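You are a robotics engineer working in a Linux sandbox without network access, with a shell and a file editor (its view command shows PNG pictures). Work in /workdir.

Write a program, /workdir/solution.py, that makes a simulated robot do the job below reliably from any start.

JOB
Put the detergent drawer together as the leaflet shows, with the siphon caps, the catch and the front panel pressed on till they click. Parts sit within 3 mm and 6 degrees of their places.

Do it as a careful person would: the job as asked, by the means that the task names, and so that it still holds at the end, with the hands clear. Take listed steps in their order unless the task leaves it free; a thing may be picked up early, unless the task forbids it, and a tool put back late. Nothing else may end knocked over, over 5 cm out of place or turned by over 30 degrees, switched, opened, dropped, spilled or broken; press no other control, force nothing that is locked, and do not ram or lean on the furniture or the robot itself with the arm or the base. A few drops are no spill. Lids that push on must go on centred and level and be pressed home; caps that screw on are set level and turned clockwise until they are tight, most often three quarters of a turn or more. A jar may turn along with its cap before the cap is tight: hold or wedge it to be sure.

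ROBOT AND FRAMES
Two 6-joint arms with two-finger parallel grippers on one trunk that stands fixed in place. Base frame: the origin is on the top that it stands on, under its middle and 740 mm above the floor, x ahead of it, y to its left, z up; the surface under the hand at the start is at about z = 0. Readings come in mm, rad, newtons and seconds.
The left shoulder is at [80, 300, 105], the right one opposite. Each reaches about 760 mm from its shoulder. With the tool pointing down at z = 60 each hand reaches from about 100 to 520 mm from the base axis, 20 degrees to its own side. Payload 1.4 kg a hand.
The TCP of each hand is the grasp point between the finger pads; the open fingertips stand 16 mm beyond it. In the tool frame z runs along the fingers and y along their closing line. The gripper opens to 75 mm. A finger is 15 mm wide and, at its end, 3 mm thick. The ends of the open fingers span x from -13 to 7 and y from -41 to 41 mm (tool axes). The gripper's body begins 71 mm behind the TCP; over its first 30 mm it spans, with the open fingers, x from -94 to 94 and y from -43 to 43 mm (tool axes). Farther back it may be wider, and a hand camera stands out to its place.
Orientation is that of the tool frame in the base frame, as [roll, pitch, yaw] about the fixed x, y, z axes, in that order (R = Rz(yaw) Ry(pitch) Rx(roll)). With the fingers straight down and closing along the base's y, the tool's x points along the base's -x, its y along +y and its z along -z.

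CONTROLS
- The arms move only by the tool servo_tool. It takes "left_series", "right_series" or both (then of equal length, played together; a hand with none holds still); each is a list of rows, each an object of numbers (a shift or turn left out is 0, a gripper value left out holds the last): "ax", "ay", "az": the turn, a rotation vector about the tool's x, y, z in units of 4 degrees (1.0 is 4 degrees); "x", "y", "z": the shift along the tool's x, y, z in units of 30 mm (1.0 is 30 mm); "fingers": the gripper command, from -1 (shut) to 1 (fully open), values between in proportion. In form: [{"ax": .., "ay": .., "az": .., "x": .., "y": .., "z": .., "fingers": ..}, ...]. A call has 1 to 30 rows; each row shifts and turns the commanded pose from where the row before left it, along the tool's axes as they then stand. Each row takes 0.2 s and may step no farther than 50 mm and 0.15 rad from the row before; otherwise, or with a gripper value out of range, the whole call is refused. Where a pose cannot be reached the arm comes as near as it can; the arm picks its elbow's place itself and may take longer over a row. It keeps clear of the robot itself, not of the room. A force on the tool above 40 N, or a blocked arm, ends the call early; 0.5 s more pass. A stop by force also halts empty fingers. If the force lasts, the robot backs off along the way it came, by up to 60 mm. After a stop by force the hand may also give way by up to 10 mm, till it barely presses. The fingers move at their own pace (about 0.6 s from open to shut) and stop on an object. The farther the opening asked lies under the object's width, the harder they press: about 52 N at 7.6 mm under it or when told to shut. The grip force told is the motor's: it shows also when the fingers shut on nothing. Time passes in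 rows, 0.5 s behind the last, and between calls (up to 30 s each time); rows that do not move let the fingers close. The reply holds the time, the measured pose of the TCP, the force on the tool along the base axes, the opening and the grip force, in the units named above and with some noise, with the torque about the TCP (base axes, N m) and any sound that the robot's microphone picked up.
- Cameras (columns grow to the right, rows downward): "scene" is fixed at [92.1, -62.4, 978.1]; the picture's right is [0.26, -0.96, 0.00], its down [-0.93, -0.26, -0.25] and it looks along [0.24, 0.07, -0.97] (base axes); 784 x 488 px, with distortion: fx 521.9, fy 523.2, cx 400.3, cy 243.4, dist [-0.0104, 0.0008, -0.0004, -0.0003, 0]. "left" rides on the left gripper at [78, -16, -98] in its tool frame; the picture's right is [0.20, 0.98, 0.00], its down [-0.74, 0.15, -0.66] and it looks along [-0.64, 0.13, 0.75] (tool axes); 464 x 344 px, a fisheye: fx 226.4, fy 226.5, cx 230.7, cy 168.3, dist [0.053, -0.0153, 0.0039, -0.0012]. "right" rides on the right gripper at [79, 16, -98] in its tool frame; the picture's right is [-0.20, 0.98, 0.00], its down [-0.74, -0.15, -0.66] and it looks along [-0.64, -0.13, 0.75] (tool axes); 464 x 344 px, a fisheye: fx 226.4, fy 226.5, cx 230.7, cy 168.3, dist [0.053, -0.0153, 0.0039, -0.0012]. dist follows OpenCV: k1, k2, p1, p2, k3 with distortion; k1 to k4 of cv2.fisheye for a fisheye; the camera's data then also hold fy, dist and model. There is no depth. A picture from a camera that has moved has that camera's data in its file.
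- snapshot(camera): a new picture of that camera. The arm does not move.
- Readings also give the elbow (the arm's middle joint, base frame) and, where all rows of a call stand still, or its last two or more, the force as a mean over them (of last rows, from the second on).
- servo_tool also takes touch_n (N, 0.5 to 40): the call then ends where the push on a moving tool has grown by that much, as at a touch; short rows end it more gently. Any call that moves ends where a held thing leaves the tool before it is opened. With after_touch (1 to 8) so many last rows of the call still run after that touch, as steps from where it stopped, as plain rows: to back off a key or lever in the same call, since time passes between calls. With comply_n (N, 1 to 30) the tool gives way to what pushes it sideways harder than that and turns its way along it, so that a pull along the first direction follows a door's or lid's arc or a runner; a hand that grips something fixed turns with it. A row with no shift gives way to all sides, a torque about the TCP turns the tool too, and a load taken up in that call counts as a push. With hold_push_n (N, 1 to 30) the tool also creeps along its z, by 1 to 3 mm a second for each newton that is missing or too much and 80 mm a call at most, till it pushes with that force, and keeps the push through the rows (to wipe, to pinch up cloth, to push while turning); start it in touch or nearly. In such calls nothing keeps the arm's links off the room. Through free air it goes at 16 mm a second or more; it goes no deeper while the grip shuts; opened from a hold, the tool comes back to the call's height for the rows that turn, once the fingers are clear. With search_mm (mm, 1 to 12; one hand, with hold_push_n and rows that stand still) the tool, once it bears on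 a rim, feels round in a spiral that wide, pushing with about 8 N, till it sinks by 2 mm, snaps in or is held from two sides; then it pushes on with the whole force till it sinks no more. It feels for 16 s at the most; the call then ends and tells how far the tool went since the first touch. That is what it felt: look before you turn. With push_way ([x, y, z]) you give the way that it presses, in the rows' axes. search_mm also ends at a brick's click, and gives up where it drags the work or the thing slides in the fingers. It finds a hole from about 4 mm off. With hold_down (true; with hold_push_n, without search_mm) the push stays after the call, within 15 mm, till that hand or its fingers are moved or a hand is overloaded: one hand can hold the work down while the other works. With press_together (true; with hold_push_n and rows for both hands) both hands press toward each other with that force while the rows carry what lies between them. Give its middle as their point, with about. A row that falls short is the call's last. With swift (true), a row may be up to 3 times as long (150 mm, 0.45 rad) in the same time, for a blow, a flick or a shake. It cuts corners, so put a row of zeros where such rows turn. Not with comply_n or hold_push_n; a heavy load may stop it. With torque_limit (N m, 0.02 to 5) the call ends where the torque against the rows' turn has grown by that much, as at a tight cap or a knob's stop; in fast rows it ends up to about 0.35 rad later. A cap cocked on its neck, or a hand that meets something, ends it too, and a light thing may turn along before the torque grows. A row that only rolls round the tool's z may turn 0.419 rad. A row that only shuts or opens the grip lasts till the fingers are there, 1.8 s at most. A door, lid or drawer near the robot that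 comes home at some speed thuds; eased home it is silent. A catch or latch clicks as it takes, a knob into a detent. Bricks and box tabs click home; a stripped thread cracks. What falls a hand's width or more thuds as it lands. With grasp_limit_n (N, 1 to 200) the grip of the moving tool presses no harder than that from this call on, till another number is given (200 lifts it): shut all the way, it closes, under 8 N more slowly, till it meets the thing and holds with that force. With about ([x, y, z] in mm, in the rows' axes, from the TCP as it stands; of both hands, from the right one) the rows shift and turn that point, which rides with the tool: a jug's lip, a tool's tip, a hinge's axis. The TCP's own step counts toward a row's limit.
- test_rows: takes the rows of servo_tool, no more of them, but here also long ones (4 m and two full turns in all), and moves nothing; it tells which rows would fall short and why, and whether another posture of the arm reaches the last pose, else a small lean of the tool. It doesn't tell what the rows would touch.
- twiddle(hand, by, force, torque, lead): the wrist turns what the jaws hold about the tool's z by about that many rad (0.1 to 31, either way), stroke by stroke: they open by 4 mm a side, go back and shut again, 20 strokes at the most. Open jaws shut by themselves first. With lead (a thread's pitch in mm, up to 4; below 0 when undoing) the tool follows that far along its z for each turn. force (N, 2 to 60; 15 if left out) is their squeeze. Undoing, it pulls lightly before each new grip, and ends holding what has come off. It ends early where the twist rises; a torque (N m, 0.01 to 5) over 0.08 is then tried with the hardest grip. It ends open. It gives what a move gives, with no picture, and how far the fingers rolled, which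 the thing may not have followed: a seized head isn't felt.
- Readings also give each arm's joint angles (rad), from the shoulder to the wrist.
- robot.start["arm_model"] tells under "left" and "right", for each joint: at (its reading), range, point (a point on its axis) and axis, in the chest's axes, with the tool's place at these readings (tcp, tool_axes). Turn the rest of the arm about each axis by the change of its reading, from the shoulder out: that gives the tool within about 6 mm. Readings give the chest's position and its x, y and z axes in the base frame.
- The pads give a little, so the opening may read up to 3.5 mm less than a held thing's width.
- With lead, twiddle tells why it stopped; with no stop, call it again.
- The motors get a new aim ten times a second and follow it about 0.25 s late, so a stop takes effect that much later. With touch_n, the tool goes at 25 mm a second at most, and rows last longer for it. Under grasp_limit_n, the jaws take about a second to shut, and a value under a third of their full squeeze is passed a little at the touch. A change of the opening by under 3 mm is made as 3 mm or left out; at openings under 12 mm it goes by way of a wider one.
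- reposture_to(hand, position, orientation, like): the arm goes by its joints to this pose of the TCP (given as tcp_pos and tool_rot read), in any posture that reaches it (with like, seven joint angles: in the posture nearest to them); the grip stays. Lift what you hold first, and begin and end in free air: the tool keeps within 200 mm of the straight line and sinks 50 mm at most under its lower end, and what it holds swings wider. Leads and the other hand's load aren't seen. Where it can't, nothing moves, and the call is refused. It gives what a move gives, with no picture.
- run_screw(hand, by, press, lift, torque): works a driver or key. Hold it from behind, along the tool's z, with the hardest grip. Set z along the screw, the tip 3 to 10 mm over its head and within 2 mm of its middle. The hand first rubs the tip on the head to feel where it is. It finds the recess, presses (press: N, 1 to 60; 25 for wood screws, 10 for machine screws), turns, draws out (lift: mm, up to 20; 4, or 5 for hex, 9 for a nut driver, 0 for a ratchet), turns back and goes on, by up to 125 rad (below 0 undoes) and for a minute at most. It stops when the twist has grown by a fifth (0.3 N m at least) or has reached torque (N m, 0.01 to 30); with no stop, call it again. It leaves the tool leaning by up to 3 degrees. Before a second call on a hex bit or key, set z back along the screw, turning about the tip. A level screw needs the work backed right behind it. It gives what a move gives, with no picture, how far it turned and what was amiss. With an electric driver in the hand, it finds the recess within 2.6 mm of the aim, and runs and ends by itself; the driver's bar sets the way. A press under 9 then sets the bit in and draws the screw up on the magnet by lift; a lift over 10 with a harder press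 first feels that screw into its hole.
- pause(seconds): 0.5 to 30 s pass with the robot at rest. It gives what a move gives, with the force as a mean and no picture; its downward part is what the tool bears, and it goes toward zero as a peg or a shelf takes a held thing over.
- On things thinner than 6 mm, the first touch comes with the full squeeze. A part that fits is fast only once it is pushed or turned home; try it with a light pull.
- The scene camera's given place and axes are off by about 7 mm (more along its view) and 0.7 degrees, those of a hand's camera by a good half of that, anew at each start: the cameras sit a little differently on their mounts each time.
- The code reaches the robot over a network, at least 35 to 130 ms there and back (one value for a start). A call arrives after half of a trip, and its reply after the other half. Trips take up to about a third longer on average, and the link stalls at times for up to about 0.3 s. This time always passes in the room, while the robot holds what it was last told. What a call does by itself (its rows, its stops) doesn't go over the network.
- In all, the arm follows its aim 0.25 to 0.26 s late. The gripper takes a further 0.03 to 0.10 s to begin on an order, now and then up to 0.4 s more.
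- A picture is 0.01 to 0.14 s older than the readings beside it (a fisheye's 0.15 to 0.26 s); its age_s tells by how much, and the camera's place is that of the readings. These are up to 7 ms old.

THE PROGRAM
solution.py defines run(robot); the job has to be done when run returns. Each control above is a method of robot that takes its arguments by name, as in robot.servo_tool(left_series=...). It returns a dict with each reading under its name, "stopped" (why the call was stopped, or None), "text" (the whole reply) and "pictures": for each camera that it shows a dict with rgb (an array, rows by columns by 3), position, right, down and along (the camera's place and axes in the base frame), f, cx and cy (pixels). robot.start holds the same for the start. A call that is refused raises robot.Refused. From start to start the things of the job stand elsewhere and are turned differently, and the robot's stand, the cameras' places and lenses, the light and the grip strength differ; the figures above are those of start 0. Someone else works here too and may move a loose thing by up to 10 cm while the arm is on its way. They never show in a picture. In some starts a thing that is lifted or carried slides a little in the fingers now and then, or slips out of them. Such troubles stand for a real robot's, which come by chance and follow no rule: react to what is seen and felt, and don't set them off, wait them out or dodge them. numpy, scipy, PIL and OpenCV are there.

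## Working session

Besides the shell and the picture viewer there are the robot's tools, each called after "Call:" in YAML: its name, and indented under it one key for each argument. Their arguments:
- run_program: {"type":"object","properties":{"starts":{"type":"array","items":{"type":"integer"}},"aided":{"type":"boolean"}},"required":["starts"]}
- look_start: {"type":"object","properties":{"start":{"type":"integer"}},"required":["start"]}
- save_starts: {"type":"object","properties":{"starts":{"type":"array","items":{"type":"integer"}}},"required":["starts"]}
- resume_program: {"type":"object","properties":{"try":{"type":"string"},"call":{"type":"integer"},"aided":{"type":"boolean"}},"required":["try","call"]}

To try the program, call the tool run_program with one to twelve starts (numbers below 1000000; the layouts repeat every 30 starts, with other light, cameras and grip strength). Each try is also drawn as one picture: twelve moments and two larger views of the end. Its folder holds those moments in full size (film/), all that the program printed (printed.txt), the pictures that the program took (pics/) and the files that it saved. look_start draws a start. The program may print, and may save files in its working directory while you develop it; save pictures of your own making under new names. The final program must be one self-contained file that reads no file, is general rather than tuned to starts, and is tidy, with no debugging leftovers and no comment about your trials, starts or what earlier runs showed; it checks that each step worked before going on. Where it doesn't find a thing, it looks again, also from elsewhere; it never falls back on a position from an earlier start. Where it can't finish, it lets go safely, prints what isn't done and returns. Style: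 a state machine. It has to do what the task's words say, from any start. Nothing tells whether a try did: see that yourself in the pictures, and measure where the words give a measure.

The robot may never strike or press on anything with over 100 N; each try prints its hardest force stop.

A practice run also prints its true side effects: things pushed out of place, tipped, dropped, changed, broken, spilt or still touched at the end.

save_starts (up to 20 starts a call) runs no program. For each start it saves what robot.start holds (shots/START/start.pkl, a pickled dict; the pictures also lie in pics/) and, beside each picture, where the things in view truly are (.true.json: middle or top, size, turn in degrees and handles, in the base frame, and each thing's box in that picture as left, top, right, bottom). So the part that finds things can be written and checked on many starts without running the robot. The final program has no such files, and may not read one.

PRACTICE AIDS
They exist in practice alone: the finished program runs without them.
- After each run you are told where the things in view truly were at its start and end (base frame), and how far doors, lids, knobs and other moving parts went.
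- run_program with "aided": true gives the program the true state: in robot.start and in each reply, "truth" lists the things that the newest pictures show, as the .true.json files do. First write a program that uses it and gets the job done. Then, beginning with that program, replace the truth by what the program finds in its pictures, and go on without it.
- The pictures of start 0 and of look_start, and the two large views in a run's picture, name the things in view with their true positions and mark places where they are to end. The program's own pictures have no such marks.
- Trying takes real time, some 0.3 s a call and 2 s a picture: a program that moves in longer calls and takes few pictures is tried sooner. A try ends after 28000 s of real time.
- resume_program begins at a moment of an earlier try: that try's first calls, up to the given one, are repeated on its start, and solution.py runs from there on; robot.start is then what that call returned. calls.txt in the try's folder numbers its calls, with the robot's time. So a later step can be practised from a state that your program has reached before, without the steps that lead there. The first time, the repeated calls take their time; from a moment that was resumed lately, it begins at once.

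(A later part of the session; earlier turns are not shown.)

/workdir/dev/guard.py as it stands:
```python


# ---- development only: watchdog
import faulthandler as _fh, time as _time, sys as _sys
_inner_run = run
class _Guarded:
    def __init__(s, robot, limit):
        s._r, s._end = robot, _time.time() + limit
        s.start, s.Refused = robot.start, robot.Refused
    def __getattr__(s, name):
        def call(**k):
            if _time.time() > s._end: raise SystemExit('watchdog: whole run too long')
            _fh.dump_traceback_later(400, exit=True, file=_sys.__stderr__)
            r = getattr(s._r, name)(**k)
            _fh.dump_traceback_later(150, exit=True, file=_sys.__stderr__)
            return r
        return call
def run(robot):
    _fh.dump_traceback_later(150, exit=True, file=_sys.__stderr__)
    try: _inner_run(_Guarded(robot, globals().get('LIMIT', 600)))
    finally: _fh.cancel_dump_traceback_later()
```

```bash
cd /workdir; ls; wc -l src/*.py; cat dev/build.sh
```

```text
__pycache__
dev
pics
runs
shots
solution.py
src
start0
view
   160 src/a_geom.py
   156 src/b_arm.py
    87 src/c_parts.py
   292 src/d_vision.py
   135 src/e_motion.py
   520 src/f_belief.py
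   328 src/g_plan.py
   634 src/h_job.py
  2312 total
#!/bin/bash
# build.sh [extra python lines]: development build
cd /workdir; cat src/*.py > solution.py; echo -e "\n$1\n" >> solution.py; cat dev/trace.py dev/guard.py >> solution.py; python3 -m py_compile solution.py
```

```bash
cd /workdir; cat src/a_geom.py src/b_arm.py src/c_parts.py
```

```text
import functools
import itertools
import re

import cv2
import numpy as np
from scipy.spatial import ConvexHull, cKDTree
from scipy.spatial.transform import Rotation

# ---------------------------------------------------------------- geometry

EX, EY, EZ = np.eye(3)
DEG = np.pi / 180


def unit(v):
    v = np.asarray(v, float)
    return v / (np.linalg.norm(v, axis=-1, keepdims=True) + 1e-12)


def grid(*values):
    return list(itertools.product(*values))


def turn(vector):
    """Rotation matrix of a rotation vector."""
    return cv2.Rodrigues(np.asarray(vector, float))[0]


def turn_of(matrix):
    """Rotation vector of a rotation matrix."""
    return Rotation.from_matrix(matrix).as_rotvec()


def pose(R=None, p=(0, 0, 0)):
    T = np.eye(4)
    if R is not None:
        T[:3, :3] = R
    T[:3, 3] = p
    return T


def inv(T):
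    return pose(T[:3, :3].T, -T[:3, :3].T @ T[:3, 3])


def apply(T, points):
    return np.asarray(points) @ T[:3, :3].T + T[:3, 3]


def apply_each(poses, points):
    return points @ poses[..., :3, :3].swapaxes(-1, -2) + poses[..., None, :3, 3]


def nudge(v):
    """Pose of a six-vector: shift in mm, then turn in rad."""
    return pose(turn(v[3:]), v[:3])


def offset(T):
    """Six-vector of a pose."""
    return np.r_[T[:3, 3], turn_of(T[:3, :3])]


def shifted(T, shift):
    return pose(None, shift) @ T


def skew(v):
    return np.array([[0, -v[2], v[1]], [v[2], 0, -v[0]], [-v[1], v[0], 0]])


def adjoint(T):
    """Carries six-vectors from a pose's own axes to the frame that it is given in."""
    R = T[:3, :3]
    return np.block([[R, skew(T[:3, 3]) @ R], [np.zeros((3, 3)), R]])


def spread(mm, degrees):
    """Covariance of a six-vector."""
    return np.diag(np.r_[np.ones(3) * mm, np.ones(3) * degrees * DEG] ** 2)


def about(axis, degrees):
    return turn(np.asarray(axis) * degrees * DEG)


class Solid:
    """Convex hull of points, with its face planes and its edges, which may be rounded off by a radius."""

    def __init__(self, points, rounding=0.0):
        points, self.rounding = np.asarray(points, float), rounding
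        hull = ConvexHull(points)
        self.corners = points[hull.vertices]
        self.planes = np.unique(hull.equations.round(5), axis=0)
        self.edges = []
        for i, neighbours in enumerate(hull.neighbors):
            for k, j in enumerate(neighbours):
                first, second = hull.equations[i, :3], hull.equations[j, :3]
                if i < j and first @ second < 0.9999:
                    a, b = points[np.delete(hull.simplices[i], k)]
                    self.edges.append((a, b, first, second))

    def distance(self, points):
        """Signed distance to the surface; a little too small off the corners."""
        return (points @ self.planes[:, :3].T + self.planes[:, 3]).max(-1)

    def hides(self, eye, points, margin=0.0):
        """Whether the solid, grown by the margin, lies between the eye and each point."""
        height = (self.planes[:, :3] @ eye + self.planes[:, 3] - margin)[:, None]
        rate = self.planes[:, :3] @ (points - eye).T + 1e-9
        t = -height / rate
        enter = np.where(rate < 0, t, 0).max(0)
        leave = np.where(rate >= 0, t, 1).min(0)
        return np.maximum(enter, 0) < np.minimum(leave, 1)


def box(x0, x1, y0, y1, z0, z1, rounding=0.0):
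    return Solid(grid((x0, x1), (y0, y1), (z0, z1)), rounding)


def drum(z0, r0, z1, r1, x=0.0):
    angles = np.arange(24) * np.pi / 12
    return Solid([(x + r * np.cos(a), r * np.sin(a), z) for z, r in ((z0, r0), (z1, r1)) for a in angles])


class Shape:
    """Union of solids, with sample points along its creases and rounded sides."""

    def __init__(self, solids, step=2.5):
        self.solids = solids
        self.corners = np.vstack([s.corners for s in solids])
        self.hull = Solid(self.corners)
        self.low, self.high = self.corners.min(0), self.corners.max(0)
        self.middle = (self.low + self.high) / 2
        self.radius = np.linalg.norm(self.high - self.low) / 2
        self.levers = np.sqrt(self.radius ** 2 - (self.high - self.middle) ** 2)
        rows, rounding = [], []
        for solid in solids:
            for a, b, first, second in solid.edges:
                count = max(1, round(np.linalg.norm(b - a) / step))
                rows += [(a + (b - a) * (i + 0.5) / count, (b - a) / count, first, second) for i in range(count)]
                rounding += [solid.rounding] * count
        point, along, first, second = np.array(rows).transpose(1, 0, 2)
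        sharp = (first * second).sum(1) < 0.8
        apart, outward = unit(first - second), unit(first + second)
        bare = np.all([self.distance(point + 0.1 * v) > 0.002 for v in (outward, apart, -apart)], axis=0)
        self.point, self.along, self.first, self.second, self.sharp, self.rounding = (
            a[bare] for a in (point, along, first, second, sharp, np.array(rounding)))

    def distance(self, points):
        return np.min([s.distance(points) for s in self.solids], axis=0)

    def hides(self, eye, points, margin=0.0):
        hidden = self.hull.hides(eye, points, margin)
        if hidden.any():
            hidden[hidden] = np.any([s.hides(eye, points[hidden], margin) for s in self.solids], axis=0)
        return hidden


# ---------------------------------------------------------------- the arms

HANDS = ("left", "right")
SIDE = {"left": 1, "right": -1}
LOWEST = np.array([-2.58, -1.536, 0.42, -1.536, 0.035, -2.059])
HIGHEST = np.array([3.02, 2.059, 3.054, 1.536, 3.107, 2.059])
SHOULDER, UPPER_ARM, WRIST = 20.0, 264.0, 74.0
FOREARM = np.array([-60.0, 0, 245])
TOOL = np.array([44.5, 0, 165.7])
PAD = np.array([-2.0, 0, 8])
BALL = 42.0
OPEN = 75
PARKED = np.array([0, -0.35, 1.25, 1.25, 1.57, 0])


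def foot(hand):
    return np.array([60.0, 300 * SIDE[hand], 105])


def rolls(axis, angles):
    """Rotation matrices about one coordinate axis."""
    i, j = (axis + 1) % 3, (axis + 2) % 3
    R = np.zeros(np.shape(angles) + (3, 3))
    R[..., axis, axis] = 1
    R[..., i, i] = R[..., j, j] = np.cos(angles)
    R[..., j, i] = np.sin(angles)
    R[..., i, j] = -R[..., j, i]
    return R


def chain(hand, q):
    """Tool poses for joint angles, with the places of shoulder, elbow, forearm's end and wrist."""
    s = SIDE[hand]
    R = rolls(2, -s * q[..., 0])
    places = [foot(hand) + R[..., 0] * SHOULDER]
    for j, link in ((1, UPPER_ARM * EZ), (2, FOREARM), (3, WRIST * EZ)):
        R = R @ rolls(1, q[..., j])
        places.append(places[-1] + R @ link)
    T = np.zeros(q.shape[:-1] + (4, 4))
    T[..., :3, :3] = R @ rolls(0, -s * (q[..., 4] - np.pi / 2)) @ rolls(2, -s * q[..., 5])
    T[..., :3, 3] = places[-1] + T[..., :3, :3] @ TOOL
    T[..., 3, 3] = 1
    return T, places


def forward(hand, q):
    return chain(hand, q)[0]


def inverse(hand, T):
    """Joint angles for tool poses; out of range where a pose is too far."""
    s = SIDE[hand]
    wrist = T[..., :3, 3] - T[..., :3, :3] @ TOOL - foot(hand)
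    bearing = np.arctan2(wrist[..., 1], wrist[..., 0])
    M = rolls(2, -bearing) @ T[..., :3, :3]
    pitch = np.arctan2(M[..., 0, 2], M[..., 2, 2]) % (2 * np.pi)
    out = np.hypot(wrist[..., 0], wrist[..., 1]) - SHOULDER - WRIST * np.sin(pitch)
    up = wrist[..., 2] - WRIST * np.cos(pitch)
    lower = np.linalg.norm(FOREARM)
    cosine = (out ** 2 + up ** 2 - UPPER_ARM ** 2 - lower ** 2) / (2 * UPPER_ARM * lower)
    bend = np.arccos(np.clip(cosine, -1, 1))
    shoulder = np.arctan2(out, up) - np.arctan2(lower * np.sin(bend), UPPER_ARM + lower * np.cos(bend))
    elbow = np.where(cosine < 1, bend + np.arctan2(-FOREARM[0], FOREARM[2]), -1)
    return np.stack([-s * bearing, shoulder, elbow, pitch - shoulder - elbow,
                     np.pi / 2 + s * np.arcsin(np.clip(M[..., 1, 2], -1, 1)),
                     -s * np.arctan2(M[..., 1, 0], M[..., 1, 1])], -1)


def leeway(q):
    """How far the joints are from their stops."""
    return np.minimum(q - LOWEST, HIGHEST - q).min(-1)


def jacobian(hand, q):
    """Motion of the tool, in its own axes, for each joint."""
    back = inv(forward(hand, q))
    return np.array([offset(back @ T) for T in forward(hand, q + 1e-5 * np.eye(6))]).T / 1e-5


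def drawn_mount(hand):
    """The hand camera in the tool frame, as built."""
    s = SIDE[hand]
    left, _, right = np.linalg.svd([[0.203 * s, -0.7386, -0.643], [0.9792, 0.153 * s, 0.1334 * s], [0, -0.6566, 0.7542]])
    return pose(left @ right, [78.6, -16.3 * s, -98.1])


# Corners of one finger: x, distance from its gripping face, z.
FINGER_END = np.array([(6.5, 0, 16), (-5.4, 0, 16), (6.5, 2.4, 16), (-5.4, 2.4, 16), (-19, 0, 0), (-19, 2.4, 0),
                       (6.5, 0, -11.4), (6.5, 7.2, -11.4), (-26.9, 0, -11.4), (-26.9, 3.9, -11.4)])
FINGER_MIDDLE = np.vstack([FINGER_END[-4:], [(-48, 0, -42), (-48, 8, -42), (6.5, 19, -40), (6.5, 0, -40)]])
FINGER_ROOT = np.array([(-48, 0, -42), (-48, 8, -42), (6.5, 19, -40), (6.5, 0, -40), (-94, 0, -54), (-94, 8, -54),
                        (6.5, 0, -71), (6.5, 23, -71), (-94, 0, -71), (-94, 16, -71)])


def finger_solids(corners, width):
    return [Solid((corners + EY * width / 2) * [1, side, 1]) for side in (-1, 1)]


@functools.lru_cache(None)
def gripper(width):
    body = [box(-88, 7, -45, 45, -96, -69), drum(-166, 30, -96, 30, -TOOL[0])]
    return Shape([s for part in (FINGER_END, FINGER_MIDDLE, FINGER_ROOT) for s in finger_solids(part, width)] + body, 50)


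@functools.lru_cache(None)
def finger_ends(width):
    return Shape(finger_solids(FINGER_END, width) + finger_solids(FINGER_MIDDLE, width), 2)


def along_edges(solids, step):
    return np.vstack([np.linspace(a, b, int(np.linalg.norm(b - a) / step) + 2) for s in solids for a, b, _, _ in s.edges])


def thinned(points, step):
    return points[np.unique((points / step).round(), axis=0, return_index=True)[1]]


@functools.lru_cache(None)
def tip_points(width):
    """Points on the fingers' ends, which may come close to things."""
    points = thinned(along_edges(finger_solids(FINGER_END, width) + finger_solids(FINGER_MIDDLE, width), 3), 2.5)
    return points[(points[:, 2] > -24) & (np.abs(points[:, 2] + 11.4) > 1)]


@functools.lru_cache(None)
def body_points(hand, width):
    """Points on the rest of the gripper and on its camera."""
    fingers = thinned(along_edges(finger_solids(FINGER_MIDDLE, width) + finger_solids(FINGER_ROOT, width), 12), 10)
    plate = grid((-88, -64, -40, -16, 7), (-45, -22, 0, 22, 45), (-96, -71))
    camera = drawn_mount(hand)[:3, 3] + grid((-14, 2, 18), (-16, 0, 16), (-20, 14))
    stalk = np.linspace((0, 0, -105), drawn_mount(hand)[:3, 3] - 7 * EZ, 6)
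    return np.vstack([fingers[fingers[:, 2] < -28], plate, camera, stalk])


def arm_balls(hand, q):
    """Middles of balls, BALL in radius, that cover the arm from its shoulder to the gripper's body."""
    T, (shoulder, elbow, forearm, wrist) = chain(hand, q)
    links = [(shoulder, elbow, 5), (elbow, forearm, 5), (forearm, wrist, 2), (wrist, wrist + 55 * T[..., :3, 2], 2)]
    motor = wrist + 60 * np.cross(rolls(2, -SIDE[hand] * q[..., 0])[..., 1], unit(forearm - wrist))
    return np.stack([a + (b - a) * (i + 1) / n for a, b, n in links for i in range(n)] + [motor], -2)


def from_line(points, a, b):
    """For each set of points, its least distance from the line between two others."""
    a, along = a[..., None, :], (b - a)[..., None, :]
    share = np.clip(((points - a) * along).sum(-1) / (along * along).sum(-1), 0, 1)
    return np.linalg.norm(points - a - share[..., None] * along, axis=-1).min(-1)


def own_gap(hand, q):
    """Above zero where the hand keeps the distance that the robot demands from its own upper arm and its post."""
    T, (shoulder, elbow, _, _) = chain(hand, q)
    body = apply_each(T, body_points(hand, OPEN))
    return np.minimum(from_line(body, foot(hand) * [1, 1, 0], foot(hand)) - 64, from_line(body, shoulder, elbow) - 49)


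# ---------------------------------------------------------------- the parts

# Hue in degrees and strength of each colour; white things have none.
PINK, YELLOW, GREEN, BLUE, ORANGE, BROWN = (-16, 0.27), (48.5, 0.68), (137, 0.33), (-146, 0.6), (26.5, 0.82), (33.5, 0.38)
RIM = 46.0
FLOOR = 4.0
RIB_PITCH = 6.0
UPRIGHT = np.eye(3)
HALF_TURN = (0, 180)
ANY_TURN = tuple(range(0, 360, 15))


def drawer_shape():
    walls = [(-72, 72, -120, -116.6), (-65, 65, -116.6, -100.5), (-65, -62.5, -100.5, 120), (62.5, 65, -100.5, 120),
             (-62.5, 62.5, 117.5, 120), (3.5, 10.5, -100.5, 117.5), (10.5, 62.5, -22.5, -4.3), (10.5, 62.5, 57.7, 65.9),
             (-62.5, 3.5, -52.5, -49.4), (-62.5, -55.5, -100.5, -52.5), (-3.5, 3.5, -100.5, -52.5)]
    socket = [(23.1, 25.6, 73.8, 110.5), (47.3, 49.9, 73.8, 110.5), (25.6, 47.3, 73.8, 76.4), (25.6, 47.3, 108, 110.5)]
    guides = [(x, x + 5, y, y + 2.55) for x in (-62.5, -1.5) for y in (-0.3, 7.9, 59.9, 68.2)]
    return Shape([box(*w, 0, RIM) for w in walls + socket + guides] + [box(-62.5, 62.5, -100.5, 117.5, 0, FLOOR)])


def panel_shape():
    hooks = [box(s * x0, s * x1, y0, 9.4, 0, 45.6) for s in (-1, 1) for x0, x1, y0 in ((72.8, 77.7, 0), (66.4, 72.8, 5.2))]
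    return Shape([box(-85, 85, -19.6, 0, 0, 72, 2.5), box(-59.6, 59.6, 0, 4.8, 46.3, 51.4)] + hooks)


def cup_shape(half, stem):
    x, y = 22.25, half - 2.75
    walls = [(-25, -x, -half, half), (x, 25, -half, half), (-x, x, -half, -y), (-x, x, y, half)]
    solids = [box(*w, 0, 55.8) for w in walls] + [box(-x, x, -y, y, 0, 2.5)]
    return Shape(solids + ([drum(2.5, 4.05, 44.4, 4.05), drum(44.4, 4.05, 46, 2.6)] if stem else []))


def leaflet_shape():
    return Shape([Solid([(x, y, z) for x in (-210, 210) for y, z in ((0, 0), (141, 265), (142, 264), (1, 0))])], 8)


class Kind:
    """A sort of thing. Its frame has its origin under its middle as it stands upright.

    rests: how it may be laid out on the table; falls: how else it may come to lie;
    turns: turns about its z that leave it the same;
    pinches: places to grip it, as closing axis, width, points for the pads' middles, and a handicap;
    enough: how much of it a picture has to show.
    """

    def __init__(self, shape, colour, rests=(UPRIGHT,), falls=(), turns=(0,), pinches=(), enough=0.8):
        self.shape, self.colour, self.pinches, self.enough = shape, colour, pinches, enough
        self.lumps = [thinned(along_edges([s], 30), 4) for s in (shape.solids if colour == BLUE else [shape.hull])]
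        self.turns = [pose(about(EZ, a)) for a in turns]
        self.rests = [pose(R, np.r_[-(R @ shape.middle)[:2], -(shape.corners @ R[2]).min()]) for R in rests + falls]
        self.usual = len(rests)
        self.surface = thinned(along_edges([shape.hull], 12), 8)


def cup_kind(half, colour, stem):
    heights = [59, 57, 55, 48, 36]
    pinches = [(0, 50, grid([0], [0, 12 - half, half - 12], heights), 0)]
    pinches += [(1, 2 * half, grid([0, -13, 13], [0], heights), 0) if half <= 30 else (2, 55.8, grid([-21, 21], [-34, 34], [27.9]), 0)]
    pinches += [(0, 3, grid([-23.6, 23.6], [0], [56, 50]), 1.5), (1, 3, grid([0], [1.4 - half, half - 1.4], [56, 50]), 1)] * stem
    return Kind(cup_shape(half, stem), colour, (UPRIGHT,), (about(EX, 90), about(EY, 90), about(EX, 180)), HALF_TURN, pinches)


DRAWER = Kind(drawer_shape(), None)
LEAFLET = Kind(leaflet_shape(), None, enough=0.3)
STAND = Kind(Shape([box(-40, 40, 2.5, 25, 0, 21), box(-40, 40, -25, -2.5, 0, 21), box(-40, 40, -2.5, 2.5, 0, 6)]), BROWN, turns=HALF_TURN, enough=0.55)
PANEL = Kind(panel_shape(), None, (UPRIGHT, about(EX, 90)), (), (0,),
             [(1, 19.6, grid([0, -20, 20, -40, 40], [-9.8], [65, 67]), 0),
              (0, 11.3, grid([-72, 72], [9.5, 10.5, 11.5, 12.5, 13.5], [28, 38]), 0)])
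CATCH = Kind(Shape([box(-10, 10, -15, 15, 0, 27.7, 1.6)], 1.5), ORANGE, (UPRIGHT, about(EY, 90)),
             (about(EX, 90), about(EX, 180)), HALF_TURN,
             [(0, 20, grid([0], [0, -5, 5], [31, 29, 27, 22, 14, 5]), 0),
              (1, 30, grid([0, -4, 4, -8, 8], [0], [31, 29, 27, 24, 20, 14, 5, 0]), 0)])
GATE = Kind(Shape([box(-32, 32, -1.8, 1.8, 0, 49.6, 1), box(-17.7, 17.7, -5.6, 5.6, 47.5, 61.8, 1.5)], 2), BLUE,
            (about(EX, 85.3),), (about(EX, 180),), HALF_TURN,
            [(1, 12, grid([0], [0], [58, 60, 62]), 0), (0, 36, grid([0], [0, -4, -8, 4, 8], [58, 61]), 0),
             (0, 64, grid([0], [0, -5, 5], [10, 25]), 2)])
BASKET = cup_kind(23, GREEN, False)
BLEACH = cup_kind(30, YELLOW, True)
SOFTENER = cup_kind(38, PINK, True)
CAP = Kind(Shape([drum(0, 11.3, 13.5, 8.9), drum(13.5, 8.9, 48.8, 8.9), drum(48.8, 14.95, 52, 14.95), drum(52, 7.7, 67, 7.7)], 2),
           BLUE, (UPRIGHT, about(EX, 85.8)), (), ANY_TURN, [(0, 16, grid([0], [0, -3, 3], [62, 64, 66]), 0), (0, 18, grid([0], [0, -3, 3], [26, 36]), 0)])

SLOT = pose(None, (0, 0, 6))  # where the gate stands in its stand
ABOUT_FACE = pose(about(EZ, 180), (0, -19.6, 0))  # swaps the panel's front and back
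```

```bash
cd /workdir; cat src/d_vision.py src/e_motion.py
```

```text
# ---------------------------------------------------------------- pictures

DARK = "dark"
BLOOM = 0.26  # pixels by which a lit face seems to overhang its edge
TABLE = np.array(grid(range(120, 521, 20), range(-500, 501, 20), [0]))


def blur(image, sigma):
    return cv2.GaussianBlur(image, (0, 0), sigma)


def sample(image, uv, how=cv2.INTER_LINEAR):
    """Values of an image at pixel places; zero outside."""
    shape = uv.shape[:-1] + image.shape[2:]
    if uv.size == 0:
        return np.zeros(shape)
    return cv2.remap(image, uv.astype(np.float32).reshape(len(uv), -1, 2), None, how).reshape(shape)


class View:
    """A picture with its lens, split into brightness and colour."""

    def __init__(self, picture):
        self.rgb = picture["rgb"]
        self.focal = np.array([picture["f"], picture["fy"]])
        self.centre = np.array([picture["cx"], picture["cy"]])
        self.dist = picture["dist"]
        self.fisheye = picture["model"] == "fisheye"
        left, _, right = np.linalg.svd(np.array([picture["right"], picture["down"], picture["along"]]).T)
        self.told = pose(left @ right, picture["position"])
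        image = blur(self.rgb.astype(np.float32), 0.6)
        self.light = image.mean(-1)
        shares = image / np.maximum(self.light, 1)[..., None]
        plain = (self.light > 60) & (self.light < 220) & (np.ptp(shares, axis=-1) < 0.4)
        self.level = np.median(self.light[plain])
        red, green, blue = (image / np.median(shares[plain], axis=0)).transpose(2, 0, 1)
        self.chroma = blur(np.dstack([red - (green + blue) / 2, (green - blue) * 0.866]), 0.5)
        self.strength = np.linalg.norm(self.chroma, axis=-1) / (self.light + 12)
        self.hue = np.arctan2(self.chroma[..., 1], self.chroma[..., 0]) / DEG
        self.usable = np.zeros(self.light.shape, np.uint8)
        self.usable[3:-3, 3:-3] = 1
        if self.fisheye:
            rows, columns = np.indices(self.light.shape)
            self.usable[np.hypot(columns - self.centre[0], rows - self.centre[1]) > 261] = 0
        self.slopes = {}

    def lens(self, slant):
        """Distance from the picture's middle, in focal lengths, of rays at these angles."""
        d = self.dist
        if self.fisheye:
            t = np.minimum(slant * slant, 2.2)
            return slant * (1 + t * (d[0] + t * (d[1] + t * (d[2] + t * d[3]))))
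        radius = np.tan(np.minimum(slant, 1.2))
        t = np.minimum(radius * radius, 2)
        return radius * (1 + t * (d[0] + t * d[1]))

    def project(self, points):
        across = np.hypot(points[..., 0], points[..., 1]) + 1e-9
        scale = self.lens(np.arctan2(across, points[..., 2])) / across
        return points[..., :2] * scale[..., None] * self.focal + self.centre

    def rays(self, uv):
        flat = (uv - self.centre) / self.focal
        radius = np.linalg.norm(flat, axis=-1, keepdims=True) + 1e-9
        slants = np.linspace(0, 1.2, 400)
        slant = np.interp(radius, self.lens(slants), slants)
        return np.concatenate([flat / radius * np.sin(slant), np.cos(slant)], axis=-1)

    def shows(self, uv):
        return sample(self.usable, uv[:, None], cv2.INTER_NEAREST)[:, 0] > 0

    def over_table(self, image):
        """An image less its usual value on the table."""
        uv = self.project(apply(inv(self.told), TABLE))
        uv = uv[self.shows(uv) & (sample(self.light, uv[:, None])[:, 0] > 0.4 * self.level)]
        return image - np.median(sample(image, uv[:, None]) if len(uv) > 30 else image)

    def share(self, colour):
        """For each pixel, from 0 to 1, how surely it has this colour."""
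        if colour is None:
            cream = blur((self.chroma.sum(-1) * 0.7 / (self.light + 12)).astype(np.float32), 1) / 0.08
            white = np.minimum(self.over_table(cream), 0.7) + self.over_table(np.log(self.light + 10))
            plain = cv2.erode((self.strength < 0.24).astype(np.uint8), np.ones((3, 3), np.uint8))
            return (np.clip(white * 4 - 0.6, 0, 1) * plain).astype(np.float32)
        hue, strength = colour
        off = np.abs((self.hue - hue + 180) % 360 - 180)
        width = 11 if 15 < hue < 60 else 24
        return (np.clip(self.strength / strength * 3.5 - 1.2, 0, 1) * np.clip((width - off) / 4, 0, 1)).astype(np.float32)

    def signals(self, colour):
        """Two images to find edges in: brightness, and what sets this colour off from the rest."""
        if colour in (None, DARK):
            return np.dstack([self.light, -self.light])
        way = np.array([np.cos(colour[0] * DEG), np.sin(colour[0] * DEG)], np.float32)
        return np.dstack([self.light, self.chroma @ way / colour[1] * 0.6]).astype(np.float32)

    def slope(self, colour, sigma):
        """Gradients of both signals after blurring, against the brightness around."""
        if (colour, sigma) not in self.slopes:
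            image = blur(self.signals(colour), sigma)
            gradient = np.stack([cv2.Sobel(image, -1, 1, 0), cv2.Sobel(image, -1, 0, 1)], -1) * sigma / 8
            self.slopes[colour, sigma] = (gradient / (image[..., :1, None] + 20)).reshape(*self.light.shape, 4)
        return self.slopes[colour, sigma]


class Outline:
    """The edges of a shape that a camera sees, each with the side that should be the brighter one.

    Light comes from the way that is up; where that is zero, in the shade, either side may be the brighter one.
    """

    def __init__(self, view, shape, colour, T, up, screens=()):
        self.view, self.colour = view, colour
        eye = inv(T)[:3, 3]
        ray = unit(eye - shape.point)
        facing_first, facing_second = (shape.first * ray).sum(1) > 0, (shape.second * ray).sum(1) > 0
        crease = facing_first & facing_second
        i = np.flatnonzero((facing_first != facing_second) | (crease & shape.sharp))
        i = i[~shape.hides(eye, shape.point[i] + 0.3 * unit(shape.first[i] + shape.second[i]) + 0.3 * ray[i])]
        self.whole = len(i)
        i = i[view.shows(view.project(apply(T, shape.point[i])))]
        for screen, place, margin in screens:
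            local = inv(place)
            i = i[~screen.hides(local[:3, 3], apply(local @ T, shape.point[i]), margin)]
        point, first, second, crease = shape.point[i], shape.first[i], shape.second[i], crease[i]
        grazing = unit(np.cross(shape.along[i], ray[i]))
        outward = np.where(crease[:, None], unit(first + second), grazing * np.sign((grazing * (first + second)).sum(1))[:, None])
        point = point + shape.rounding[i, None] * (outward - first - second)
        soft = crease & (shape.rounding[i] > 1)
        uv = view.project(apply(T, point))
        along = view.project(apply(T, point + shape.along[i])) - uv
        lit_first = np.where(crease, first @ up > second @ up, facing_first[i])[:, None]
        lit, other = np.where(lit_first, first, second), np.where(lit_first, second, first)
        inward = unit(lit * (lit * other).sum(1)[:, None] - other)
        normal = unit(along)[:, ::-1] * [-1, 1]
        normal *= np.sign(((view.project(apply(T, point + 0.5 * inward)) - uv) * normal).sum(1))[:, None]
        beside = apply(inv(T), view.rays(uv - 1.5 * normal) * 3000)
        rim = ~crease & ~shape.hides(eye, beside)
        top = (lit @ up > 0.7) & ~(crease & (other @ up > 0.7))
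        length = np.linalg.norm(along, axis=1)
        keep = length > 0.25 * np.linalg.norm(shape.along[i], axis=1) * view.focal[0] / np.linalg.norm(eye - point, axis=1)
        keep &= rim | (colour != DARK)
        self.channel = (rim & (colour is not None)).astype(int)[keep]
        self.signed = (top | (rim & (colour is not None)))[keep]
        self.point, self.uv, self.normal, self.rim = point[keep], uv[keep], normal[keep], rim[keep]
        self.weight = np.minimum(length[keep] / 3, 1) * np.where(self.signed, 1, 0.4) * np.where(soft[keep], 0.25, 1)
        self.telling = self.signed | (not up.any())
        self.length = length[keep][self.telling].sum()

    def steps(self, reach):
        """Places and clearness of the steps in the picture across each edge."""
        across = np.arange(-reach - 1, reach + 1.01, 0.5)
        along = self.normal[:, ::-1] * [-1, 1]
        places = (self.uv[:, None, None] + across[:, None, None] * self.normal[:, None, None]
                  + np.array([-1.2, 0, 1.2])[:, None] * along[:, None, None])
        profile = sample(self.view.signals(self.colour), places).mean(2)
        profile = profile[np.arange(len(profile)), :, self.channel] * 120 / self.view.level
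        rise = profile[:, 2:] - profile[:, :-2]
        rise = np.where(self.signed[:, None], rise, np.abs(rise))
        before, here, after = rise[:, :-2], rise[:, 1:-1], rise[:, 2:]
        peak = (here >= before) & (here > after) & (here > 2)
        place = across[2:-2] + 0.25 * (before - after) / np.minimum(before - 2 * here + after, -1e-6)
        return np.where(peak, place, 99) + BLOOM * (self.signed & (self.channel == 0))[:, None], np.minimum(here / 10, 1) * peak

    def slopes(self, T):
        """Pixel places of the edges, and how they move across themselves as the shape is nudged."""
        points = apply(T, self.point)
        uv = self.view.project(points)
        shift = np.stack([((self.view.project(points + 0.1 * T[:3, k]) - uv) * self.normal).sum(1) * 10
                          for k in range(3)], 1)
        return uv, np.c_[shift, np.cross(self.point, shift)]


def search(outline, T, cov, pixels):
    """Random search for the pose whose edges lie best on the picture's, within the covariance."""
    rng = np.random.default_rng(0)
    i = np.flatnonzero(outline.telling)
    i = i[::max(1, len(i) // 150)]
    point = outline.point[i]
    way = np.zeros((len(i), 2, 2))
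    way[np.arange(len(i)), outline.channel[i]] = outline.normal[i]
    root = np.linalg.cholesky(cov + 1e-12 * np.eye(6))
    tries = rng.normal(size=(int(np.clip(pixels ** 2 * 12, 200, 3000)), 6)) * 1.2
    tries[0], scale = 0, 1.0
    while True:
        sigma = 3.0 if scale * pixels > 6 else 2.0 if scale * pixels > 2.5 else 1.2
        moves = tries @ root.T
        moved = point @ Rotation.from_rotvec(moves[:, 3:]).as_matrix().transpose(0, 2, 1) + moves[:, None, :3]
        slope = sample(outline.view.slope(outline.colour, sigma), outline.view.project(apply(T, moved)))
        steps = np.tanh((slope * way.reshape(-1, 4)).sum(-1) / 0.06)
        score = np.where(outline.signed[i], steps, np.abs(steps)).mean(1) - 0.002 * (tries ** 2).sum(1)
        best = tries[np.argsort(-score)[:24]]
        scale *= 0.6
        if scale * pixels < 0.6:
            return T @ nudge(root @ best[0])
        jolts = rng.normal(size=(240, 6)) * scale * rng.uniform(0.2, 1, (240, 1))
        tries = np.vstack([best, best[rng.integers(len(best), size=240)] + jolts])


class Sighting:
    """A shape's pose in a camera's frame, fitted to the picture from a guess with a covariance."""

    def __init__(self, view, shape, colour, guess, cov, up, screens=()):
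        self.pose, self.score, self.length, self.seen = guess, 0.0, 0.0, 0.0
        self.point, self.weight, self.match = np.zeros((0, 3)), np.zeros(0), np.zeros(0)
        outline = Outline(view, shape, colour, guess, up, screens)
        if outline.length < 15:
            return
        slopes = outline.slopes(guess)[1]
        pixels = np.sqrt(((slopes @ cov) * slopes).sum(1).mean())
        T = search(outline, guess, cov, pixels) if pixels > 1.2 else guess
        prior = np.linalg.inv(cov + spread(0.01, 0.01))
        for reach in (3.5, 2.5, 2.0):
            outline = Outline(view, shape, colour, T, up, screens)
            if outline.length < 15:
                return
            places, clear = outline.steps(reach)
            rows = np.arange(len(places))
            for sigma in reach * np.array([0.6, 0.4, 0.3, 0.3]):
                uv, slopes = outline.slopes(T)
                gaps = places - ((uv - outline.uv) * outline.normal).sum(1)[:, None]
                likeness = clear * np.exp(-0.5 * (gaps / sigma) ** 2)
                pick = likeness.argmax(1)
                gap, match = gaps[rows, pick], likeness[rows, pick]
                weighted = slopes.T * match * outline.weight / sigma ** 2
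                self.information = weighted @ slopes
                move = np.linalg.solve(self.information + prior, weighted @ gap - prior @ offset(inv(guess) @ T))
                self.pull = weighted @ gap - self.information @ move
                T = T @ nudge(move)
        self.pose, self.point, self.weight, self.match = T, outline.point, outline.weight, match
        self.length, self.seen = outline.length, len(outline.point) / outline.whole
        self.score = np.average(match[outline.telling], weights=outline.weight[outline.telling])

    def support(self, par, edges=True):
        """By how much these edges, taken together, match better than par."""
        return (self.match - par) @ (self.weight * edges)


def silhouette(view, kind, T):
    """The pixels that a thing covers, as a mask and the place of the mask's corner."""
    outlines = [view.project(apply(T, points)) for points in kind.lumps]
    corner = np.floor(np.vstack(outlines).min(0)).astype(int) - 8
    size = np.ceil(np.vstack(outlines).max(0)).astype(int) + 8 - corner
    mask = np.zeros(size[::-1], np.uint8)
    for outline in outlines:
        cv2.fillConvexPoly(mask, cv2.convexHull(((outline - corner) * 16).astype(np.int32)), 1, shift=4)
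    return mask, corner


def window(image, corner, shape):
    """Part of an image; zero outside."""
    shift = np.float32([[1, 0, -corner[0]], [0, 1, -corner[1]]])
    return cv2.warpAffine(image, shift, (int(shape[1]), int(shape[0])), flags=cv2.INTER_NEAREST)


def contrast(view, kind, T, share, free, reach):
    """How much better a thing's silhouette has its colour than the ring round it, at the best shift in pixels."""
    mask, corner = silhouette(view, kind, T)
    ring = cv2.dilate(mask, np.ones((9, 9), np.uint8)) - cv2.dilate(mask, np.ones((3, 3), np.uint8))
    shape = np.add(mask.shape, 2 * reach)
    share, free = window(share, corner - reach, shape), window(free, corner - reach, shape)
    means = []
    for part in (mask.astype(np.float32), ring.astype(np.float32)):
        count = cv2.matchTemplate(free, part, cv2.TM_CCORR)
        means.append((cv2.matchTemplate(share * free, part, cv2.TM_CCORR) / (count + 5), count / (part.sum() + 1)))
    (inside, shown), (outside, _) = means
    score = (inside - outside) * np.minimum(shown / kind.enough, 1)
    best = np.unravel_index(score.argmax(), score.shape)
    return score[best], np.array(best[::-1]) - reach


def ribbing(view, T):
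    """How clearly the catch's ribs show if it has this pose, as lines on its top or as teeth on its outline.

    Above 1 is clear; zero if they can't be told from there.
    """
    ray = unit(inv(T)[:3, 3] - [0, 0, 27])
    if abs(ray[0]) > 0.85:
        lines, channel, clear = grid([9 * np.sign(ray[0])], np.linspace(25.5, 30, 10)), 1, 0.015
    elif ray[2] > 0.4:
        lines, channel, clear = grid(np.linspace(-7, 7, 20), [27.6]), 0, 0.01
    else:
        return 0
    y = np.linspace(-12, 12, 49)
    values = sample(view.signals(ORANGE), view.project(apply(T, [[(x, along, z) for along in y] for x, z in lines])))
    taper = np.cos(y / 13 * np.pi / 2)
    trends = np.linalg.qr(taper[:, None] * np.vander(y, 4))[0]
    beat = taper * np.exp(2j * np.pi * y / RIB_PITCH)
    beat = taper * (beat - trends @ (trends.T @ beat)) * 2 / (taper @ taper)
    return abs(values[..., channel].mean(0) @ beat) / (values[..., 0].mean() + 1) / clear


# ---------------------------------------------------------------- moving an arm

SAG = np.array([-1.5, -2.5, 10, -2.5, -1.5, -1.5]) / 1000  # rad by which the joints rest off their aim
PLAY = np.array([7.5, 25.5, 19.5, 12.5, 12.5, 12.5]) / 1000  # rad that friction keeps them short of it
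RUN_UP = np.array([14, 16, 16, 14, 10, 12]) / 1000  # rad that take up the gears' slack
STIFFNESS = np.array([80, 80, 80, 10, 10, 10]) * 1000.0  # N mm per rad


class Halted(Exception):
    """An arm's move ended early, or has no way."""

    def __init__(self, arm, reason):
        super().__init__("%s arm: %s" % (arm.hand, reason))
        self.arm = arm


def row_between(a, b):
    step = offset(inv(a) @ b) / np.r_[[30] * 3, [4 * DEG] * 3]
    return dict(zip(("x", "y", "z", "ax", "ay", "az"), step.tolist()))


def grip_row(width):
    return {"fingers": float(np.clip(width / 37.6 - 1, -1, 1))}


class Drive:
    """Moves an arm along joint paths, leading each joint by the play that its friction gives it."""

    def __init__(self, robot, hand):
        self.robot, self.hand, self.other = robot, hand, None
        self.clicked = False
        self.read(robot.start)
        self.aim, self.aim_known = self.q.copy(), True
        self.lead, self.way, self.gain = -SAG, np.zeros(6), 1

    def read(self, reply):
        R = Rotation.from_euler("xyz", reply[self.hand + "_tool_rot"]).as_matrix()
        self.q = inverse(self.hand, pose(R, reply[self.hand + "_tcp_pos"]))
        self.posture = reply[self.hand + "_joint angles"]
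        self.width, self.squeeze = reply[self.hand + "_gripper_width"], reply[self.hand + "_finger_force"]

    def take(self, reply):
        """Takes in the reply to a move of this arm. A stop sets the aims of both arms to where they are."""
        self.clicked |= bool(re.search("^heard:.*(snap|click)", reply["text"], re.MULTILINE))
        for arm in (self, self.other):
            arm.read(reply)
            if reply["stopped"]:
                arm.aim, arm.aim_known, arm.way = arm.q, True, np.zeros(6)

    def send(self, rows):
        for i in range(0, len(rows), 30):
            reply = self.robot.servo_tool(**{self.hand + "_series": rows[i:i + 30]})
            self.take(reply)
            if reply["stopped"]:
                raise Halted(self, reply["stopped"])
            if re.search("out of reach|would meet", reply["text"]):
                self.aim, self.aim_known, self.way = self.q - SAG, False, np.zeros(6)
                raise Halted(self, "it fell short")

    def play(self, aims, width=None, still=1):
        """Takes the aim through these joint angles, each in a row of its own or in several."""
        rows, aims = [], np.clip(aims, LOWEST + 0.01, HIGHEST - 0.01)
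        for before, aim in zip([self.aim, *aims], aims):
            count, excess = int(np.abs(aim - before).max() / 0.13), 1.01
            while excess > 1:
                count = max(count + 1, int(count * excess))
                poses = forward(self.hand, np.linspace(before, aim, count + 1))
                steps = np.array([offset(inv(a) @ b) for a, b in zip(poses, poses[1:])])
                excess = max(np.linalg.norm(steps[:, :3], axis=1).max() / 45, np.linalg.norm(steps[:, 3:], axis=1).max() / 0.145)
            rows += [row_between(a, b) for a, b in zip(poses, poses[1:])]
        if width is not None:
            rows[0].update(grip_row(width))
        self.aim = aims[-1]
        self.send(rows + [{}] * still)

    def reset_aim(self):
        """In free air, makes the aim a known one again."""
        T = forward(self.hand, self.q - SAG)
        try:
            reply = self.robot.reposture_to(hand=self.hand, position=T[:3, 3].tolist(), like=self.posture,
                                            orientation=Rotation.from_matrix(T[:3, :3]).as_euler("xyz").tolist())
        except self.robot.Refused:
            return
        self.aim, self.aim_known, self.lead = inverse(self.hand, T), True, -SAG
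        self.take(reply)

    def follow(self, path, width=None, still=3):
        """Goes briskly through joint angles, taking up most of the play where a joint turns back."""
        aims, before = [], self.q
        for q in path:
            if np.abs(q - before).max() < 1e-9 and aims:
                continue
            way = np.where(np.abs(q - before) > 0.001, np.sign(q - before), self.way)
            if not aims and np.abs(q - before).max() < 0.05:
                aims.append(before + self.lead + way * PLAY * 0.8)
            self.lead = (self.lead + SAG) * np.exp(-np.linalg.norm(q - before) / 0.6) - SAG
            aims.append(q + self.lead + way * PLAY * 0.8)
            self.way, before = way, q
        self.gain = 0.8
        self.play(aims, width, still)

    def approach(self, q, run_up):
        """Eases up to these angles over a run-up for each joint, and learns by how much the aim has to lead."""
        way = np.sign(run_up)
        self.play([q - run_up + self.lead - way * PLAY] * 2
                  + [q - share * run_up + self.lead + way * PLAY for share in (1, 0.6, 0.3, 0.1, 0)])
        excess = self.lead + SAG + self.gain * (q - self.q)
        self.lead = np.clip(excess, -0.04, 0.04) - SAG
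        self.aim_known &= np.abs(excess).max() < 0.04
        self.way, self.gain = way, max(self.gain / (1 + self.gain), 0.35)

    def glide(self, path):
        """Goes on slowly through joint angles, each joint one way, turning back only those that have far to go."""
        way = np.where(np.abs(path[-1] - self.q) > 0.005, np.sign(path[-1] - self.q), self.way)
        turning = [self.q + self.lead + way * PLAY * 0.8] * bool((way != self.way).any())
        self.way = way
        self.play(turning + list(path + self.lead + way * PLAY))

    def creep(self, q):
        """Goes a little farther toward these angles, with the joints that need not turn back."""
        self.play([self.aim + np.where((q - self.q) * self.way > 0, q - self.q, 0)])

    def relax(self):
        """Stops pushing on anything."""
        self.way = np.zeros(6)
        self.play([(self.aim + self.q - SAG) / 2, self.q - SAG])

    def bending(self, point, force):
        """How far the aim has to lie ahead for this force, in the tool's axes, at this point of the tool."""
        return jacobian(self.hand, self.q).T @ np.r_[force, np.cross(point, force)] / STIFFNESS

    def fingers(self, width):
        self.send([grip_row(width), {}])
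```

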